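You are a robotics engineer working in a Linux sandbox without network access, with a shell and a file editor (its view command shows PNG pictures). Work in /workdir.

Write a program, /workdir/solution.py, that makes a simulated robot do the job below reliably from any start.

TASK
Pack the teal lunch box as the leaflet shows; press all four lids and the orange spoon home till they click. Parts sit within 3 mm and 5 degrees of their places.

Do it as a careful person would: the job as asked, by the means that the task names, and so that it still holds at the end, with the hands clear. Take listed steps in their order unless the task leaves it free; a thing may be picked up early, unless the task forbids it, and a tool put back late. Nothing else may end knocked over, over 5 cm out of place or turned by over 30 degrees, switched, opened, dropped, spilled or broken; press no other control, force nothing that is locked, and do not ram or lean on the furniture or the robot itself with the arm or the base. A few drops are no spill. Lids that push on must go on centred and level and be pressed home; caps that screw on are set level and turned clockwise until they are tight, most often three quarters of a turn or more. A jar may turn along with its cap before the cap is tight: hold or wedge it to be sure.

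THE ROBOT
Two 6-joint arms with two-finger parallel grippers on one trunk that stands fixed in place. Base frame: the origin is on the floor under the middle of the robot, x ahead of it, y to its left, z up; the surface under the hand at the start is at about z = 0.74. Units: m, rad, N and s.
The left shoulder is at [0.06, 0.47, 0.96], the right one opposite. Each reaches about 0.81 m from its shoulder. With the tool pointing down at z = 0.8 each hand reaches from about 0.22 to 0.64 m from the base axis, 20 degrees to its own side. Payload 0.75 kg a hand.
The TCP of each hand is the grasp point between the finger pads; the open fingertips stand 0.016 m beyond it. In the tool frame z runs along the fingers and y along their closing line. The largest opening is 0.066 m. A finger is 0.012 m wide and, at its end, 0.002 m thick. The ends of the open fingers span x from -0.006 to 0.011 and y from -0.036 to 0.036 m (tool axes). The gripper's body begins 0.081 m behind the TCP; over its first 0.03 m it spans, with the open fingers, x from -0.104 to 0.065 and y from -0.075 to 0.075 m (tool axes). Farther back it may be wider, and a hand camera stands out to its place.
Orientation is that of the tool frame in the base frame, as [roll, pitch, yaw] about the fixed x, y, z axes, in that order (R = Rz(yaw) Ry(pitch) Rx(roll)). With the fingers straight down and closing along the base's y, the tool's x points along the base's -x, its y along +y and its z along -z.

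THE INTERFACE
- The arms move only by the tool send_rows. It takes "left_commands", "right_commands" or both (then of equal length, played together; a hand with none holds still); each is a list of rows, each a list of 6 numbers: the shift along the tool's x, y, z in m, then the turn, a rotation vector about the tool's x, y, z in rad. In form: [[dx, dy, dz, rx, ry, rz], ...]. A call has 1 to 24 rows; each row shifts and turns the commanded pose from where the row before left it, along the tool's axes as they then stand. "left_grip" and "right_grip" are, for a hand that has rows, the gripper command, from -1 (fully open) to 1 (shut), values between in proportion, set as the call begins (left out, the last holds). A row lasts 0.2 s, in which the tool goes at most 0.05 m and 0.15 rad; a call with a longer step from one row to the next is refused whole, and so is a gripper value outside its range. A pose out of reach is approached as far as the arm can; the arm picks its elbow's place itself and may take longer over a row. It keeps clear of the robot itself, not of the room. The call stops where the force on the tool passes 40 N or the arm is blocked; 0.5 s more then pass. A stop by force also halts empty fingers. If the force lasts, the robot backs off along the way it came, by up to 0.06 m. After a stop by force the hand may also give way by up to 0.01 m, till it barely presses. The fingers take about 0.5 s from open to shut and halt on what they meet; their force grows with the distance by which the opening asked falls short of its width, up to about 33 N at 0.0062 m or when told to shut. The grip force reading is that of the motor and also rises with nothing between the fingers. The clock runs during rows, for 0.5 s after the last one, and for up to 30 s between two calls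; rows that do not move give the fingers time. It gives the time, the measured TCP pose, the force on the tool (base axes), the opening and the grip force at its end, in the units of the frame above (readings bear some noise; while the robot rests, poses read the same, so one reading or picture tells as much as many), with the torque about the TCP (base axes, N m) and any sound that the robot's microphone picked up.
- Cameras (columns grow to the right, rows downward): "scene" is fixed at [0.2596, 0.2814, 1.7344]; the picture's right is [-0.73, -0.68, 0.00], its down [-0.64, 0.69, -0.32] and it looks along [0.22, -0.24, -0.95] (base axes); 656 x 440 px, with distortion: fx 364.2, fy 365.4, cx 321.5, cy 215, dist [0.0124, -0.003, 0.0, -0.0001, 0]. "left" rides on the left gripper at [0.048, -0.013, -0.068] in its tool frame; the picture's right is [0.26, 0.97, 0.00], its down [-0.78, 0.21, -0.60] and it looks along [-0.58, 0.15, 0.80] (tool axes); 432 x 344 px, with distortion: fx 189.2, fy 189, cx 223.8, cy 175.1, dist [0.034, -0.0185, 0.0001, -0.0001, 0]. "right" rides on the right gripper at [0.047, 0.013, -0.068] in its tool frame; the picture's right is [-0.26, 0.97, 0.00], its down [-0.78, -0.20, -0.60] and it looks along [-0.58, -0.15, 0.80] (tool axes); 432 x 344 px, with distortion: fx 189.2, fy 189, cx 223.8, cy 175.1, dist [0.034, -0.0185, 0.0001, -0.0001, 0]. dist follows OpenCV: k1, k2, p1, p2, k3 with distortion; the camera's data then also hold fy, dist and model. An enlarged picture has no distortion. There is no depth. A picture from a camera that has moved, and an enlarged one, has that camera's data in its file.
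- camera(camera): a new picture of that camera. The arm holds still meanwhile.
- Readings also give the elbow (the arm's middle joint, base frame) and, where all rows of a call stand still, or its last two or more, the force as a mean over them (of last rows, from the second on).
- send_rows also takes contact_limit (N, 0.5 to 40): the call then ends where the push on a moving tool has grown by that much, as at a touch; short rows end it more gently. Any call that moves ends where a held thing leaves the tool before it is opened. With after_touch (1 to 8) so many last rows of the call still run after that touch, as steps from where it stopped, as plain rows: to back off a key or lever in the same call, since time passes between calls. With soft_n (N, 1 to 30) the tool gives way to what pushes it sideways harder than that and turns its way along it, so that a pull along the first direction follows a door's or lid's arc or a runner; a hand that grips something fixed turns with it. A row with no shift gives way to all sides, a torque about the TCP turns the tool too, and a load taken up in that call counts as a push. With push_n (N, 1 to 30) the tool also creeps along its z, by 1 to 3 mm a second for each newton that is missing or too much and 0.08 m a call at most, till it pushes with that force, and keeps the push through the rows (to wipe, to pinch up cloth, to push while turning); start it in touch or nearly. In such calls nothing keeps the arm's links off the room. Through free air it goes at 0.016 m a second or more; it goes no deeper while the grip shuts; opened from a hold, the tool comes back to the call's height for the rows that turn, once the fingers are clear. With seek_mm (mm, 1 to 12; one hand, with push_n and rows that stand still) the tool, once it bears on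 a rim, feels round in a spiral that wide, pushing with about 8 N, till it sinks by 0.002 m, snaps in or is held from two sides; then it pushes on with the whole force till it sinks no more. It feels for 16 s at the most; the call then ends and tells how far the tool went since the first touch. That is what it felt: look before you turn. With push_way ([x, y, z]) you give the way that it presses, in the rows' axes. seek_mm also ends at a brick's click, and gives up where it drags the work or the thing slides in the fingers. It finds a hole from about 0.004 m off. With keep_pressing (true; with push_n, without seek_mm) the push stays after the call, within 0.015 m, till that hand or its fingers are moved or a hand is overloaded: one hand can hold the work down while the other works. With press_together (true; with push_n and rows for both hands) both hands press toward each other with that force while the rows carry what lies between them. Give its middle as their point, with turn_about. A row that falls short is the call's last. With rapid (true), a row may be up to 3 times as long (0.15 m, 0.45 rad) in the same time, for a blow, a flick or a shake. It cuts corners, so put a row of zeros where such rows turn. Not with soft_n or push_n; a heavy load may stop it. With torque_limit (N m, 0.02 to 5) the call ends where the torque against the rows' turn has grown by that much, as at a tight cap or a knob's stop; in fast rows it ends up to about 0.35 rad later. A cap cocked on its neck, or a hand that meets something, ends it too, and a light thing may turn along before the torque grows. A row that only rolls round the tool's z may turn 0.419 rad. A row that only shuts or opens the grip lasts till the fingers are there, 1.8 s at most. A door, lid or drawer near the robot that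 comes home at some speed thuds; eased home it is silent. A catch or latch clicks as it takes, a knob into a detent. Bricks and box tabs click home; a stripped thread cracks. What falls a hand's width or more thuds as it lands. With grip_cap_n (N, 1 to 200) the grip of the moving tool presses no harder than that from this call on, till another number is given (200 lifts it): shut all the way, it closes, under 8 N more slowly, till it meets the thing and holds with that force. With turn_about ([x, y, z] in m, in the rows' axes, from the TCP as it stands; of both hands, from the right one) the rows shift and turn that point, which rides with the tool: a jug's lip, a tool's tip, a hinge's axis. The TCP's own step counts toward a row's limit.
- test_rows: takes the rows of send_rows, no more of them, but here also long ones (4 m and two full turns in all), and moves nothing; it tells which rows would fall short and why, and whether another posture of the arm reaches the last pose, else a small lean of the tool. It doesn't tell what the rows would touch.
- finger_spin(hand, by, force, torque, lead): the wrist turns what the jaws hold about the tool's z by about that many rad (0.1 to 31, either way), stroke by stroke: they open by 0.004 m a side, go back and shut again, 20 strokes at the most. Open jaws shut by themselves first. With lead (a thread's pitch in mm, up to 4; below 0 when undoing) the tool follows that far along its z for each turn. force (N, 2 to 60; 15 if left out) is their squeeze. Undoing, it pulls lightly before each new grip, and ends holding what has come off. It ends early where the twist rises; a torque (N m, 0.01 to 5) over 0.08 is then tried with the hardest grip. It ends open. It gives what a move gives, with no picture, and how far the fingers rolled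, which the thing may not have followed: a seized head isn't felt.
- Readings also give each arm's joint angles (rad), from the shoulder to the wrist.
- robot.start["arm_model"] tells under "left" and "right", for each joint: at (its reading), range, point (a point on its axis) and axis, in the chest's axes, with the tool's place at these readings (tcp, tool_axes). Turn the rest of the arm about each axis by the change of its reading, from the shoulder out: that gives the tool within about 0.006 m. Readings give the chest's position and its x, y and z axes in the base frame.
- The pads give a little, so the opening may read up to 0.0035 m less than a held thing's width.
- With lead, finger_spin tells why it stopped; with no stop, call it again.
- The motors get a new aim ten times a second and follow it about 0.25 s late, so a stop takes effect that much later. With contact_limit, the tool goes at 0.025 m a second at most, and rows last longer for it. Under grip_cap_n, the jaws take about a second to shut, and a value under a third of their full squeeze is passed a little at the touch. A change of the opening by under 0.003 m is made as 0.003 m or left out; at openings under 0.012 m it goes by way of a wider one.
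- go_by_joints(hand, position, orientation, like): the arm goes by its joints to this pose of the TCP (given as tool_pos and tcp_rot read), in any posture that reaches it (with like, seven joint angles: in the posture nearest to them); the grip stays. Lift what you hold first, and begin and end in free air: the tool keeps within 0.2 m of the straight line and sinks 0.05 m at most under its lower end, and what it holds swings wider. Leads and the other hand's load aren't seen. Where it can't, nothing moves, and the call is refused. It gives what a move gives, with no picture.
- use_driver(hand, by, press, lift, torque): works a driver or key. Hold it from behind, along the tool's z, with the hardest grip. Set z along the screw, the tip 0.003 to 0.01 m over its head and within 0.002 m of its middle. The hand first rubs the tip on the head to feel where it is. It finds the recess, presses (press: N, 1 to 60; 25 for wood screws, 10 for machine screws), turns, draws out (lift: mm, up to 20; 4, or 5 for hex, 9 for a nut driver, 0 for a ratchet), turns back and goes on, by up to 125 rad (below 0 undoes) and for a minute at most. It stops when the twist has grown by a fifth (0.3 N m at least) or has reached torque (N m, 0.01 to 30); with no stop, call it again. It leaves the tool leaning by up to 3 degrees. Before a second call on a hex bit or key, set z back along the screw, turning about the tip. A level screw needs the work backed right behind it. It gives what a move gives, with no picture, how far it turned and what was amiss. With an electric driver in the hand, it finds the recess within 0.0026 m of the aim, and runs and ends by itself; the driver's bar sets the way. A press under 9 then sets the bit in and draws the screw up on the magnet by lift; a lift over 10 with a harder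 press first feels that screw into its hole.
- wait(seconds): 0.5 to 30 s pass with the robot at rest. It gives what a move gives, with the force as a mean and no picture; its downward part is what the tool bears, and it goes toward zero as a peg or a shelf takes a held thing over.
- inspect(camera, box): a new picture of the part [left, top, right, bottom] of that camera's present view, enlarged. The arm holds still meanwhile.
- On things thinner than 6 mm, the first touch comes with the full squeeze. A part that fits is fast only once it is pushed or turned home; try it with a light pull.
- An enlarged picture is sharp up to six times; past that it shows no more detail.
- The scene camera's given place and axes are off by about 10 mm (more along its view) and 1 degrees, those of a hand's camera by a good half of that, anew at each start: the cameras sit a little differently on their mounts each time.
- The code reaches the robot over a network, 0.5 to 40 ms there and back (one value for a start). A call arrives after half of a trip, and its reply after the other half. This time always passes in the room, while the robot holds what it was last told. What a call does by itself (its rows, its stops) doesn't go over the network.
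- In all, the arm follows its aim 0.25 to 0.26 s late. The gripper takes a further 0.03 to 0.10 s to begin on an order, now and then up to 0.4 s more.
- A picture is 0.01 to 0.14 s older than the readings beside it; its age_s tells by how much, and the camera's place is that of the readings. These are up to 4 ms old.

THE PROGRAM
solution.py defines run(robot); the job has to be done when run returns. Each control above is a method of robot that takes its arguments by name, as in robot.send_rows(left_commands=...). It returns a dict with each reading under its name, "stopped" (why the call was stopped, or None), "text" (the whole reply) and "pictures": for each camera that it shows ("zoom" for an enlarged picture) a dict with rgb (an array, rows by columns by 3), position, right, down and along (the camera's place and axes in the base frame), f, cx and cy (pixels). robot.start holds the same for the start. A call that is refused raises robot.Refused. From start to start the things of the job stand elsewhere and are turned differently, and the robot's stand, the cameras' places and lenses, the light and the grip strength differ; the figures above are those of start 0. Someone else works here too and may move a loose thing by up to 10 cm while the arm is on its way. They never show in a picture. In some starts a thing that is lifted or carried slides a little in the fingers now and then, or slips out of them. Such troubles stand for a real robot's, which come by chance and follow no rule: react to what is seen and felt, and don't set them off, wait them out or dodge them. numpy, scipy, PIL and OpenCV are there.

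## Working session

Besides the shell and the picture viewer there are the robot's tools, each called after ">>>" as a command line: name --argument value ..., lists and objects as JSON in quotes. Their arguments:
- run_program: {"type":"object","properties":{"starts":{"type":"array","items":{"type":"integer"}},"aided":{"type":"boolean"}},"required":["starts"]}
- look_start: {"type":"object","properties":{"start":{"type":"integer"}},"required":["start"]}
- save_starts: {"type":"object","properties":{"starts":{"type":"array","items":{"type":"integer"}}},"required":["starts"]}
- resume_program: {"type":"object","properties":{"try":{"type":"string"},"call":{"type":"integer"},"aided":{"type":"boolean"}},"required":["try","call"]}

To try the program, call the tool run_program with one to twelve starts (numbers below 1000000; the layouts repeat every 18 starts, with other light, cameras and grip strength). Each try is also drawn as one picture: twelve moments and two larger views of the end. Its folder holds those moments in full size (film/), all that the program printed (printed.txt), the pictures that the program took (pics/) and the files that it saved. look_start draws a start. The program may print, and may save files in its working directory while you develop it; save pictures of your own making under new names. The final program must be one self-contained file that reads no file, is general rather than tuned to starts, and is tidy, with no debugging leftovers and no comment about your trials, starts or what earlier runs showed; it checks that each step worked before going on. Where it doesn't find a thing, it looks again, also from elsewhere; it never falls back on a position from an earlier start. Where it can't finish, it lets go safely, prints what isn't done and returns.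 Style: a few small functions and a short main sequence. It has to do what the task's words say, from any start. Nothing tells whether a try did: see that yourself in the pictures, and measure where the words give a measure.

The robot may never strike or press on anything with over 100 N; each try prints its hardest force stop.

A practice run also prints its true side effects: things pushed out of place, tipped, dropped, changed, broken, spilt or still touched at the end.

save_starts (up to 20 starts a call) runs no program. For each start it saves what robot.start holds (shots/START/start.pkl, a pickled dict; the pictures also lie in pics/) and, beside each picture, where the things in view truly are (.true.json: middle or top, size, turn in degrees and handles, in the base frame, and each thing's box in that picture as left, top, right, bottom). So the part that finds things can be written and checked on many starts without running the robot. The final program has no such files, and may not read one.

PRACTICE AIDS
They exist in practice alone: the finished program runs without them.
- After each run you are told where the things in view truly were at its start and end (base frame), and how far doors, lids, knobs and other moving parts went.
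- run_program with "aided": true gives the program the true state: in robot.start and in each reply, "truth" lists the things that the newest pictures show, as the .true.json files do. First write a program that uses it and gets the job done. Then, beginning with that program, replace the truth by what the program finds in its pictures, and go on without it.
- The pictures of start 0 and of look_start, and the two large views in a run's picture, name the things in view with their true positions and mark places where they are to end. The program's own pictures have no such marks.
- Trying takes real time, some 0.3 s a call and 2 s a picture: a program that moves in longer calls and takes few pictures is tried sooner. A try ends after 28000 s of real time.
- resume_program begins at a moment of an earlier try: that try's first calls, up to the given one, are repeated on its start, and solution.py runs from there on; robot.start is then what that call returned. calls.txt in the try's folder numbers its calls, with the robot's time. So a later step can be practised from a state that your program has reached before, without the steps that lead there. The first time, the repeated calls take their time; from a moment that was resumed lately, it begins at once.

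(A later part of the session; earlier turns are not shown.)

```bash
cd /workdir && cat src/70_work.py
```

```text
# ---------------------------------------------------------------- moving and looking

VIEWS = ((0.55, 65, 0), (0.42, 72, 25), (0.42, 55, -25), (0.45, 85, 0))  # distance, elevation and bearing


def above(bench, hand, tool, margin, gap):
    """That tool pose over the given one in which hand and load stay gap above all that is within margin of them."""
    depth = Relief(bench.standing(), tool[:3, 3], margin).depth(tool, hand.hull())
    return raised(tool, max(depth + gap, 0))


def travel(bench, hand, goal):
    """Goes to goal over the top of all things."""
    tops = [apply(thing.pose, thing.points)[:, 2].max() for thing in bench.standing() if thing.radius < 0.3]
    ceiling, hull = max(tops + [TABLE + 0.06]) + 0.032, hand.hull()
    start, end = (raised(tool, max(ceiling - apply(tool, hull)[:, 2].min(), 0)) for tool in (hand.tool.pose, goal))
    hand.trim[:] = 0
    hand.go(start, end, goal, speed=FAST)
    hand.restart()


def snap(eyes, *things):
    """Pictures by these eyes; one that is far from the things takes a close-up of them."""
    points = np.vstack([apply(thing.pose, thing.points) for thing in things])
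    return {eye: eye.picture(points if norm(points.mean(0) - eye.tool.pose[:3, 3]) > 0.2 else None) for eye in eyes}


def watch(bench, hand):
    """Takes an empty hand aside, to where its camera has the box in view."""
    goal = hand.view(bench.box.pose[:3, 3] + (0, 0, 0.12), 0.39, 29)
    if not hand.load and norm(offset(hand.tool.pose, goal)[:3]) > 0.04:
        travel(bench, hand, goal)
        if bench.box.found:
            bench.adjust(snap([hand], bench.box), bench.box)


def viewpoints(bench, middle, overhead):
    """Gives eyes that have middle in view: the overhead one on demand, then the nearer empty hand from several sides."""
    for hand in bench.hands:
        watch(bench, hand)
    if overhead:
        yield bench.overhead
    hand = min(bench.hands, key=lambda hand: norm(hand.shoulder - middle) + (hand.load is not None))
    hand.grip(WIDE_OPEN)
    for view in VIEWS:
        travel(bench, hand, hand.view(middle, *view))
        yield hand


def identify(bench, thing, pictures, middle, reach, likely, least):
    """Looks for a thing in one picture: first in the likely places, then anywhere within reach of middle."""
    picture, = pictures.values()
    likely = [place for place in likely if len(bench.vacant(thing, place[None, :3, 3]))]
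    if not bench.choose(thing, pictures, likely, STANDING, 0.4, lead=10 * (thing.ends > 1)):
        bench.choose(thing, pictures, bench.candidates(thing, picture, middle, reach), ROUGH + thing.askew, least)
    if thing.found and thing.radius > 0.1:
        bench.adjust(pictures, loose={thing: STANDING if likely else ROUGH})


def seek(bench, things, middle, reach, holders=()):
    """Looks for things around middle from one viewpoint after another. Holders gives likely places, by a thing's name.

    Some look alike, so all are first only rated, and those that show most clearly then claim their places first.
    """
    size = min(thing.radius for thing in things)
    for eye in viewpoints(bench, middle, overhead=size > 0.13):
        pictures = {eye: eye.picture(middle + grid((1, 1, 0), 1) * (reach + size / 2))}
        for thing, match in bench.adjust(pictures).items():
            thing.found &= not (thing in things and match.count > 20 and match.share < 0.4)
        for least in (np.inf, 0.55)[len(things) == 1:]:
            for thing in sorted(things, key=lambda thing: -thing.clarity):
                if not thing.found:
                    identify(bench, thing, pictures, middle, reach, dict(holders).get(thing.name, ()), least)
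        loose = [thing for thing in bench.standing() if bench.box not in thing.chain()]
        for one, other in combinations(loose, 2):
            if one.resembles(other) and {one, other} & set(things):
                bench.tell_apart((one, other), pictures[eye])
        if all(thing.found for thing in things):
            return True
    return False


def find_again(bench, thing):
    """Looks for a thing that is not where the map has it: nearby first, then farther around."""
    thing.attach(None)
    thing.found, middle, yaw = False, thing.pose[:3, 3] * (1, 1, 0) + (0, 0, TABLE), yaw_of(thing.pose)
    if not any(seek(bench, [thing], middle, reach) for reach in (0.13, 0.3)):
        raise Trouble(f"the {thing.name} is not to be found")
    if (thing.ends > 1 or thing in bench.trays) and np.cos(yaw_of(thing.pose) - yaw) < 0:
        thing.local = thing.local @ at(yaw=180)
    if thing not in [bench.box] + bench.trays:
        inside = (np.abs(inv(bench.box.pose) @ thing.pose)[:2, 3] < (0.11, 0.075)).all()
        thing.attach(bench.box if inside else min(bench.trays, key=lambda tray: norm((tray.pose - thing.pose)[:3, 3])))


def take_stock(bench):
    """Looks from above whether all things are where the map has them, and finds those that aren't."""
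    for hand in bench.hands:
        watch(bench, hand)
    for base in [bench.box] + bench.trays:
        pictures = snap([bench.overhead], base)
        matches = bench.adjust(pictures, base) if base.found else {}
        if total(matches, bench.family(base)).share < 0.35:
            find_again(bench, base)
            pictures = snap([bench.overhead], base)
            matches = bench.adjust(pictures, base)
        for thing in bench.family(base)[1:]:
            if thing in matches and matches[thing].count > 25 and matches[thing].share < 0.25 and base in bench.trays:
                place = bench.nudged(thing, pictures[bench.overhead], thing.local)
                thing.found = bench.choose(thing, pictures, [place], STANDING, 0.4) > 0
    for thing in bench.kit:
        if not thing.found:
            find_again(bench, thing)


def require(bench, matches, thing, least):
    """Counts a thing as lost unless it and what it carries have shown in the pictures."""
    if max(matches[thing].share, total(matches, bench.family(thing)).share) < least:
        thing.found = False
        raise Trouble(f"the {thing.name} is not where it was")


# ---------------------------------------------------------------- handling things

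FIRM = 36  # N, the hardest push for a part that clicks


def take(bench, hand, thing, grip, grips, squeeze=200):
    """Grips a thing, after two looks from close by."""
    watch(bench, bench.other(hand))
    hand.grip(WIDE_OPEN)
    travel(bench, hand, above(bench, hand, thing.pose @ grip, 25 * MM, 25 * MM))
    for first in (True, False):
        pictures = snap([hand], thing)
        require(bench, bench.adjust(pictures, thing), thing, 0.4)
        if thing.ends > 1 and bench.choose(thing, pictures, [thing.local, thing.local @ at(yaw=180)], PACKED, lead=10) > 1:
            raise Trouble(f"the {thing.name} lies the other way round")
        gate = above(bench, hand, raised(thing.pose @ grip, 10 * MM), 7 * MM, 6 * MM)
        if first or hand.miss(gate, TIP) > 2 * MM:
            hand.approach(raised(gate, 12 * MM), gate, thing.pose @ grip, TIP, 2 * MM)
    hand.grip(grips.loose if bench.box in thing.chain()[1:] else grips.wide)
    if not hand.lower(TIP, thing.pose @ grip) or hand.miss(thing.pose @ grip, TIP) > 4 * MM:
        raise Trouble(f"the fingers did not get down to the {thing.name}")
    hand.grip(0, squeeze)
    if not hand.holds(grips.width):
        thing.found = False
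        raise Trouble(f"the fingers did not close on the {thing.name} as they should")


def let_go(bench, hand, grips):
    """Opens the fingers a little, and draws them up along their pads till they are clear."""
    held = hand.width
    for more in (4 * MM, 7 * MM):
        if hand.width < held + 2.5 * MM:
            hand.grip(max(grips.loose, held + more))
    hand.load, across = None, hand.tool.pose[:3, 1]
    hand.shift(pose(14 * MM * ((0, 0, 1) - across[2] * across)) @ hand.tool.pose, TIP)
    hand.go(above(bench, hand, hand.tool.pose, 10 * MM, 20 * MM))


def slide_box(bench, hand, grip, grips, stand):
    """Slides the box over the table, and looks where it has ended."""
    box = bench.box
    try:
        take(bench, hand, box, grip, grips)
        way = [moved(box.pose, share * offset(box.pose, stand)) for share in (0.35, 0.7, 1)]
        box.attach(hand.tool)
        *stops, goal = way @ inv(box.local)
        hand.go(*stops, goal)
        hand.go(pose((goal - hand.tool.pose)[:3, 3]) @ goal)  # the box's drag holds the soft arm back
    finally:
        box.local, box.parent = flat(*box.pose[:2, 3], TABLE, yaw_of(box.pose)), None
        hand.relax()
        let_go(bench, hand, grips)
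    find_again(bench, box)


def stand_box(bench, jobs):
    """Brings the box to where both hands reach their places in it, unless it stands there."""
    for _ in range(3):
        slide = choose_stand(bench, jobs)
        if not slide:
            break
        slide_box(bench, *slide)


def fetch(bench, job):
    """Takes a thing and lifts it clear."""
    hand, thing = job.hand, job.thing
    grip, hold = choose_grip(bench, job)
    take(bench, hand, thing, grip, job.grips, job.squeeze)
    job.done = False
    away = clearing(bench, thing) if job.rocks and thing.parent in bench.trays else np.zeros(3)
    if thing.parent in bench.trays:
        job.origin = thing.parent, inv(thing.parent.pose) @ pose(away) @ thing.pose
    miss = apply(inv(hand.tool.pose) @ thing.pose @ grip, TIP) - TIP
    square, tray = thing.pose @ hold @ pose(-miss * (1, 0, 1)), thing.parent
    thing.local, thing.parent, hand.load = pose(miss * (1, 0, 1)) @ inv(hold), hand.tool, thing
    if abs(grip[2, 1] - hold[2, 1]) > 0.05 and tray in bench.trays:
        hand.go(square, speed=SLOW)  # what is taken askew jams in its holder; at full stretch the tray comes along a little
        tray.local = pose((apply(hand.tool.pose, TIP) - apply(square, TIP)) * (1, 1, 0)) @ tray.local
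    hand.go(raised(hand.tool.pose, 25 * MM), speed=SLOW)
    if away.any():
        raise BadHold(f"the {thing.name} lay against something, and has to be laid flat first")


def check_load(bench, job):
    """Sees how the held thing lies in the fingers and to its host.

    What shows badly is taken as it was last seen: a host that is covered, and glossy food that mirrors the box's walls.
    """
    hand, thing, base = job.hand, job.thing, job.host.chain()[-1]
    if not hand.holds(job.grips.width):
        raise Trouble(f"the {thing.name} has slipped out")
    pictures = snap([*bench.hands, bench.overhead] if job.covers else bench.hands, base, thing)
    fixed = [base, bench.other(hand), bench.overhead] if job.covers else []
    mirrors = [thing] if job.soft and base is bench.box and job.misfit()[1] < 42 * MM else []
    matches = bench.adjust(pictures, base, fixed=fixed + mirrors)
    if matches[thing].share < (0.48 if mirrors else 0.7) and bench.has_slid(hand, pictures):
        bench.adjust(pictures, base, fixed=fixed)
        raise Trouble(f"the {thing.name} has slid in the fingers")
    if not job.covers or job.misfit()[1] > 18 * MM:
        require(bench, matches, base, 0.25)


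def aim(bench, job, tool, step, onward, play):
    """Brings the held thing to a step from its seat, and looks whether it is there."""
    hand = job.hand
    for _ in range(3):
        spot = apply(job.thing.local, job.thing.middle)
        hand.approach(above(bench, hand, raised(tool(step), 12 * MM), 4 * MM, 8 * MM), tool(step), tool(onward), spot, play)
        check_load(bench, job)
        if hand.miss(tool(step), spot) < 1.4 * play:
            break


def insert(bench, job):
    """Brings the held thing to its first gate, and lowers it through the others. Tells whether it has got to its seat."""
    hand, thing, (way_round, rise) = job.hand, job.thing, choose_seat(bench, job)
    far_end = at(yaw=180 * (thing.ends > 1 and job.place[:3, 0] @ (job.place[:3, 3] - hand.shoulder) < 0))
    end = pose((0, 0, rise + (1.5 if job.soft else -1.5) * MM))
    steps = [far_end @ step @ far_end for step in job.gates] + [end]  # the far end first, so that no joint has to turn back

    def tool(step):
        return job.place @ step @ way_round @ inv(thing.local)

    clear = raised(steps[0], (above(bench, hand, tool(steps[0]), 6 * MM, 6 * MM) - tool(steps[0]))[2, 3])
    onward = steps[2] if len(steps) > 2 else raised(end, 4 * MM)
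    aim(bench, job, tool, clear, clear if job.soft else onward, 2.5 * MM)
    for good in (1.2, 1.7, 0) if job.soft else (0,):
        aim(bench, job, tool, steps[0], onward, job.play)
        spot, way, free = apply(thing.local, thing.middle), [tool(step) for step in steps[1:]], True
        if job.sway:
            hand.lower(spot, *way[:-3])
            hand.wriggle(spot, way[-3], job.sway * job.place[:3, 1])
        if way:
            free = hand.lower(spot, *way[-2 * (job.sway > 0):])
            check_load(bench, job)
        aside, height, tilt = job.misfit()
        if aside < good * MM or not free:
            break
    most = (job.drop if job.soft and free else rise) + job.stroke + 4.5 * MM
    return aside < job.slack + job.leeway and height < most and (tilt < 1.1 * DEG or not job.covers)


def deliver(bench, job):
    """Puts the held thing on its seat, and lets go."""
    hand, thing, job.clicks = job.hand, job.thing, bench.robot.clicks
    watch(bench, bench.other(hand))
    if job.covers:
        require(bench, bench.adjust(snap([bench.other(hand), bench.overhead], job.host), job.host), job.host, 0.4)
    hover = job.place @ (job.gates or [at()])[0] @ choose_seat(bench, job)[0] @ inv(thing.local)
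    travel(bench, hand, above(bench, hand, hover, 25 * MM, 32 * MM))
    check_load(bench, job)
    if not insert(bench, job) and not job.clicked():
        raise Trouble(f"the {thing.name} did not go down on to its seat")
    if job.held_home:
        hand.press(FIRM, apply(thing.local, thing.middle))
        if not job.clicked():
            raise Trouble(f"the {thing.name} did not click")
    elif not job.soft:
        hand.relax()
    thing.attach(job.host)
    job.settle(job.stroke * (not job.clicked()))
    let_go(bench, hand, job.grips)


def may_stay(bench, job):
    """Whether a thing is on its seat, or else is food that lies close to it where no finger gets at it."""
    return job.seated(job.slack) or job.soft and job.seated(9 * MM) and pick_costs(bench, job)[0].min() > UNFIT / 2


def check_seat(bench, job):
    """Looks where a thing has come to lie. If nothing guides it, a look from straight above decides between that and the map."""
    thing, base, expected = job.thing, job.host.chain()[-1], job.thing.local
    job.hand.grip(WIDE_OPEN)
    matches = bench.adjust(snap(bench.hands, base), base, {thing: RELEASED})
    if job.clicked():
        thing.local, job.done = job.seat @ at(yaw=yaw_of(inv(job.seat) @ thing.local) / DEG * (thing.period < np.pi)), True
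        return
    require(bench, matches, thing, 0.3)
    if job.soft and job.seated(9 * MM):
        job.settle()
        seen = thing.local
        travel(bench, job.hand, job.hand.view(apply(thing.pose, thing.middle), 0.2, 88))
        bench.adjust(snap([job.hand], base), base, {thing: STANDING})
        thing.local = flat(*np.median([expected, seen, thing.local], axis=0)[:3, 3], yaw_of(thing.local))
        job.error = job.misfit()[0]
    if not may_stay(bench, job):
        raise Trouble(f"the {thing.name} does not sit right")
    if not job.stroke:
        job.settle()
        job.done = True


def tamp(bench, job):
    """Presses a thing home with the shut fingertips."""
    hand, thing = job.hand, job.thing
    top = apply(thing.pose, (*apply(job.grips.tools[0, 0], TIP)[:2], thing.points[:, 2].max()))
    goal = pose(top - apply(hand.tool.pose, TIP)) @ hand.tool.pose
    hand.grip(0)
    hand.approach(raised(goal, 22 * MM), raised(goal, 10 * MM), goal, TIP, 1.5 * MM)
    hand.lower(TIP, goal)
    hand.press(FIRM, TIP)
    hand.go(above(bench, hand, hand.tool.pose, 10 * MM, 20 * MM))


def put_back(bench, job):
    """Sets the held thing down where it came from."""
    host, seat = job.origin
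    plain = dict(gates=(at(z=22),), slack=4.5 * MM, sway=0, stroke=0, held_home=False, covers=False)
    deliver(bench, replace(job, host=host, seat=seat, **plain))


def carry_back(bench, job):
    """Takes the held thing to above where it came from."""
    hand, (host, seat) = job.hand, job.origin
    travel(bench, hand, raised(pose((host.pose @ seat - job.thing.pose)[:3, 3]) @ hand.tool.pose, 0.07))


def recover(bench, job):
    """After a mishap: frees the hand from what it touches, and finds what has been lost."""
    hand, thing = job.hand, job.thing
    slipped = hand.load and not hand.holds(job.grips.width)
    if slipped:
        thing.attach(None)
        hand.load, thing.found = None, False
    if hand.load:
        tilt = np.cross(thing.pose[:3, 2], (0, 0, 1)).clip(-0.1, 0.1)
        if job.sway and job.misfit()[0] < 10 * MM:  # what is wedged askew comes free when its low end is raised
            hand.go(raised(about(thing.pose[:3, 3], turn(tilt)), norm(tilt) * thing.radius) @ hand.tool.pose, speed=SLOW)
        hand.go(above(bench, hand, raised(hand.tool.pose, 10 * MM), 6 * MM, 10 * MM))
    else:
        hand.grip(max(hand.width + 3 * MM, job.grips.loose))
        hand.go(above(bench, hand, raised(hand.tool.pose, 30 * MM), 10 * MM, 20 * MM))
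    if slipped and job.misfit()[0] < 10 * MM:
        hand.grip(WIDE_OPEN)
        thing.attach(job.host)
        bench.choose(thing, snap(bench.hands, job.host), [raised(job.seat, job.stroke)], RELEASED, 0.65)
    lost = not all(other.found for other in bench.kit)
    if hand.load and (lost or job.covers):
        carry_back(bench, job)
    if lost:
        take_stock(bench)


def attempt(bench, job, rest, anew):
    """Tries once to get a part on to its seat. If it is still held, it is first set down and taken anew on demand."""
    if job.hand.load and anew:
        with suppress(BadHold):
            put_back(bench, job)
    if not job.hand.load and (anew or not may_stay(bench, job)):
        stand_box(bench, [job] + rest)
        fetch(bench, job)
    if job.hand.load:
        deliver(bench, job)
    check_seat(bench, job)
    for _ in range(2):
        if not job.done:
            tamp(bench, job)
            check_seat(bench, job)
    if not job.done:
        raise BadHold(f"the {job.thing.name} does not click")


def pack(bench, job, rest):
    """Gets one part on to its seat, in as many attempts as it takes. The rest are the jobs still to come."""
    mishap = None
    for number in range(12):
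        try:
            if mishap:
                recover(bench, job)
            attempt(bench, job, rest, anew=isinstance(mishap, BadHold) or number % 4 == 3)
            return
        except Trouble as trouble:
            print(f"{job.thing.name}: {trouble}")
            mishap, job.leeway = trouble, 0.2 * MM * number
    raise Trouble(f"the {job.thing.name} could not be packed")
```

```bash
cd /workdir && cat src/80_jobs.py src/90_main.py; cat mk; cat judge | head -80
```

```text
# ---------------------------------------------------------------- the leaflet

ROLLS = ((0, 0), (5, 1), (-5, 1), (10, 4), (-10, 4), (16, 9), (-16, 9))  # of a grip, in degrees, with their costs


def along(z, *spots):
    """Spots to grip along a thing, from either side; each is given as x and a cost."""
    return [(x, 0, z, yaw, cost) for x, cost in spots for yaw in (0, 180)]


def divider_jobs(bench):
    def job(thing, seat, spots, gates):
        grips = Grips(3, along(30, *spots), (0, 12, 24, 35, 43, 51), ROLLS)
        return Job(thing, bench.right, bench.box, seat, grips, gates, play=0.8 * MM, drop=15 * MM, sway=2.2 * MM)

    long = bench.add("long divider", divider_shape(221, (3, 9, 35, 41)), ends=2, thin=True)
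    gates = (*(at(x, 0, z, tilt=2) for x, z in ((-2.2, 61), (-1.8, 56), (1.2, 49), (0.8, 39))), at(z=29))
    jobs = [job(long, at(0, 12.5, 4.3), ((-20, 0), (-55, 0.8), (65, 1)), gates)]
    gates = tuple(at(x, 0, z) for x, z in ((2, 56), (2, 50), (-1, 49), (0, 36), (0, 27)))
    for x in (6, 38):
        short = bench.add("short divider", divider_shape(86), 180, thin=True)
        jobs.append(job(short, at(x, -32.5, 4.3, 90), ((0, 0), (16, 0.5), (-16, 0.5), (30, 1.5), (-30, 1.5)), gates))
    return jobs


def pot_jobs(bench):
    pots = {colour: bench.add(f"{colour} {filling} pot", pot_shape(colour), 15)
            for colour, filling in (("green", "guacamole"), ("red", "salsa"), ("yellow", "queso"))}
    jobs = [Job(pot, bench.left, bench.box, at(x, 45, 4.3), Grips(48.5, [(0, 0, 25, 0, 0)]), (at(z=12),), drop=4 * MM)
            for pot, x in zip(pots.values(), (-70, 0, 70))]
    for colour, pot in pots.items():
        lid, grips = bench.add(f"{colour} pot lid", pot_lid_shape(colour), 15), Grips(57, [(0, 0, 2.5, 0, 0)])
        jobs.append(Job(lid, bench.left, pot, at(z=32), grips, (at(z=24),), play=0.8 * MM, stroke=4 * MM))
    return jobs


def food_jobs(bench):
    def job(thing, seat, grips, gates, **more):
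        return Job(thing, bench.left, bench.box, seat, grips, gates, slack=2.3 * MM, soft=True, **more)

    grips = Grips(36, [(x, 0, 18, 0, abs(x) / 3) for x in (0, -12, 12)])
    jobs = [job(bench.add("foil burrito", burrito_shape(), 180), at(-53.2, y, 4.3), grips, (),
                play=0.7 * MM, drop=40 * MM, squeeze=5, rocks=True) for y in (-54.3, -10.8)]
    ice, mandarin = bench.add("blue ice pack", ice_shape(), 180), bench.add("mandarin", mandarin_shape(), 15)
    return jobs + [job(ice, at(22, -32.5, 4.3, 90), Grips(20, [(0, 0, 37, 0, 0)]), (at(z=50),), drop=10 * MM),
                   job(mandarin, at(75.2, -32.5, 4.3), Grips(50, [(0, 0, 14, 0, 0)]), (at(z=56),), drop=10 * MM, squeeze=5)]


def closing_jobs(bench):
    spoon = bench.add("orange spoon", spoon_shape())
    lid_grips = Grips(16, along(12, (0, 0), (15, 1), (-15, 1)), rolls=ROLLS[:3])
    spoon_grips = Grips(12, along(3, (-20, 0), (-10, 0.5), (-30, 0.5)), rolls=ROLLS[:3])
    return [Job(bench.lid, bench.right, bench.box, at(z=52), lid_grips, (at(z=9),),
                play=0.6 * MM, slack=1.6 * MM, stroke=1 * MM, held_home=True, covers=True),
            Job(spoon, bench.right, bench.lid, at(21.2, -50, 9), spoon_grips, (at(z=13),),
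                play=0.7 * MM, slack=4 * MM, stroke=2.5 * MM, held_home=True)]


def list_jobs(bench):
    """The parts in the leaflet's order, with their places in the box. Its y leads to the side with the three rings."""
    return divider_jobs(bench) + pot_jobs(bench) + food_jobs(bench) + closing_jobs(bench)


def find_tray(bench, hand, tray):
    """Finds a tray on a hand's side of the box. An arm may hide much of it from above, so the hand takes a second look."""
    if not any(seek(bench, [tray], bench.box.pose[:3, 3] - (0.04, 0.28 * hand.sign, 0), reach) for reach in (0.12, 0.2)):
        raise Trouble(f"the {tray.name} is not to be found")
    travel(bench, hand, hand.view(tray.pose[:3, 3], *VIEWS[0]))
    pictures = {hand: hand.picture()}
    bench.adjust(pictures)
    if bench.choose(tray, pictures, [tray.local] + bench.candidates(tray, pictures[hand], tray.pose[:3, 3], 0.12), lead=5) > 1:
        bench.adjust(pictures, loose={tray: ROUGH})
    tray.local = max((tray.local @ turned for turned in tray.symmetries), key=lambda place: place[0, 1])


def survey(bench, jobs):
    """Finds the box, the board and the tray, and the parts on these."""
    for hand in bench.hands:
        stops = viewpoints(bench, bench.box.pose[:3, 3] - (0, 0.1 * hand.sign, 0), overhead=True)
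        if not (hand.find_mount() or any(hand.find_mount() for _ in stops)):
            raise Trouble(f"the {hand.side} camera does not see its fingers")
    if not any(seek(bench, [bench.box], bench.box.pose[:3, 3], reach) for reach in (0.16, 0.3)):
        raise Trouble("the box is not to be found")
    for hand, name, width, colour in ((bench.left, "board", 228, "wood"), (bench.right, "tray", 268, "dark")):
        tray, parts = bench.add(name, tray_shape(width, colour), 180), [job.thing for job in jobs if job.hand is hand]
        find_tray(bench, hand, tray)
        bench.trays.append(tray)
        surroundings = bench.add("surroundings", surroundings_shape(width, -hand.sign))
        surroundings.parent, surroundings.found = tray, True
        holders = {"long divider": [tray.pose @ at(0, 85, 4, yaw) for yaw in (0, 180)],
                   "short divider": [tray.pose @ at(x, 142, 4) for x in (60, -60)]}
        if not any(seek(bench, parts, tray.pose[:3, 3], reach, holders) for reach in (0.18, 0.3)):
            raise Trouble("not found: " + ", ".join(part.name for part in parts if not part.found))
        for one, twin in combinations(parts, 2):
            if one.name == twin.name:
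                one.local, twin.local = sorted((one.local, twin.local), key=lambda place: norm(place[:3, 3] - hand.shoulder))
        for part in parts:
            part.attach(tray)
    for hand in bench.hands:
        bench.adjust(snap([hand], bench.box))


# ---------------------------------------------------------------- the whole job

def give_up(bench, job):
    """Sets down what is still held: on the place that it came from if that can be done, or else gently beside it."""
    hand = job.hand
    with suppress(Trouble):
        recover(bench, job)
        if hand.load:
            put_back(bench, job)
    if hand.load:
        carry_back(bench, job)
        clearance = -Relief(bench.standing(), hand.tool.pose[:3, 3], 0).depth(hand.tool.pose, hand.hull())
        hand.lower(TIP, raised(hand.tool.pose, -clearance))
        let_go(bench, hand, job.grips)


def run(robot):
    bench = Bench(robot)
    jobs = list_jobs(bench)
    try:
        survey(bench, jobs)
        for number, job in enumerate(jobs):
            pack(bench, job, jobs[number + 1:])
    except Trouble as trouble:
        print(f"Giving up: {trouble}.")
    for job in jobs:
        if job.hand.load is job.thing:
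            with suppress(Trouble):
                give_up(bench, job)
    for hand in bench.hands:
        with suppress(Trouble):
            watch(bench, hand)
    undone = [job.thing.name for job in jobs if not job.done or job.error > 3 * MM]
    print("Not done: " + ", ".join(undone) if undone else "The lunch box is packed and closed.")
#!/bin/bash
# mk dev/x.py : solution.py = sources + recorder + experiment
cd /workdir; cat src/*.py dev/rec.py "$@" > solution.py; python3 -m py_compile solution.py
#!/usr/bin/env python3
# judge RUN...: end errors from the truth in aided logs;  judge - : from pasted "truly, at the end" lines
import sys, re, glob, pickle, numpy as np
P = {'long divider': [(0, 10.5)], 'short divider': [(6, -32.5), (38, -32.5)], 'green guacamole pot': [(-70, 45)], 'red salsa pot': [(0, 45)], 'yellow queso pot': [(70, 45)], 'green pot lid': [(-70, 45)], 'red pot lid': [(0, 45)], 'yellow pot lid': [(70, 45)],
     'foil burrito': [(-53.2, -54.3), (-53.2, -10.8)], 'blue ice pack': [(22, -32.5)], 'mandarin': [(75.2, -32.5)], 'lunch box lid': [(0, 0)], 'orange spoon': [(20.5, -50)]}
Z = {'long divider': 767, 'short divider': 767, 'green guacamole pot': 764, 'red salsa pot': 764, 'yellow queso pot': 764, 'green pot lid': 782.3, 'red pot lid': 782.3, 'yellow pot lid': 782.3, 'foil burrito': 762, 'blue ice pack': 766, 'mandarin': 762, 'lunch box lid': 806, 'orange spoon': 807}
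YAW = {'long divider': 0, 'short divider': 90, 'foil burrito': 0, 'blue ice pack': 90, 'lunch box lid': 0, 'orange spoon': 0}
def one(T, out):
    box = next((x for x in T if x['name'] == 'teal lunch box'), None)
    if not box: return
    a = np.radians(box['yaw']); R = np.array([[np.cos(a), np.sin(a)], [-np.sin(a), np.cos(a)]])
    for x in T:
        if x['name'] in P:
            p = R @ (np.array(x['centre'][:2]) - box['centre'][:2]) * 1000; k = int(np.argmin([np.hypot(*(p - q)) for q in P[x['name']]])); e = p - P[x['name']][k]
            per = 360 if x['name'] in ('orange spoon', 'long divider', 'lunch box lid') else 180
            yaw = (x['yaw'] - box['yaw'] - YAW[x['name']] + per / 2) % per - per / 2 if x['name'] in YAW else 0
            if np.hypot(*e) < 40 or (x['name'], k) not in out: out[x['name'], k] = (e, x['centre'][2] * 1000 - Z[x['name']], yaw, x.get('tilt') or 0)
def show(tag, out):
    s = ''; bad = []
    for n in P:
        for k in range(len(P[n])):
            if (n, k) not in out: s += f' [{n}: unseen]'; continue
            e, z, yaw, t = out[n, k]; r = np.hypot(*e)
            if r > 3 or abs(z) > 1.1 or abs(yaw) > 5 or 5 < t < 175: bad.append(f'{n}{k} {e.round(1)} z{z:.0f} yaw{yaw:.0f} t{t}')
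            if n in ('foil burrito', 'blue ice pack', 'mandarin') or r > 2: s += f' {n.split()[-1][:4]}({e[0]:.1f},{e[1]:.1f})={r:.1f}'
    print(tag, 'BAD ' + '; '.join(bad) if bad else 'ok', s)
if sys.argv[1] == '-':
    for i, l in enumerate(l for l in sys.stdin if 'middle' in l):
        T = [dict(name=m[0].split(': ')[-1].strip(), centre=[float(v) for v in m[1].split(',')], yaw=float(m[2])) for m in re.findall(r'([^;]*?) (?:middle )?\[([^\]]*)\], turned (\S+)', l)]; out = {}; one(T, out); show(i, out)
else:
    for run in sys.argv[1:]:
        for d in sorted(glob.glob(f'/workdir/runs/{run}*/log.pkl')):
            out = {}
            for e in pickle.load(open(d, 'rb')): one(e[2].get('truth') or [], out)
            show(d.split('/')[-2], out)
```

```bash
cd /workdir && cat src/*.py > solution.py && python3 -m py_compile solution.py && (python3 -m pyflakes solution.py 2>/dev/null || true) && wc solution.py
```

```text
 1928 12795 98721 solution.py
```

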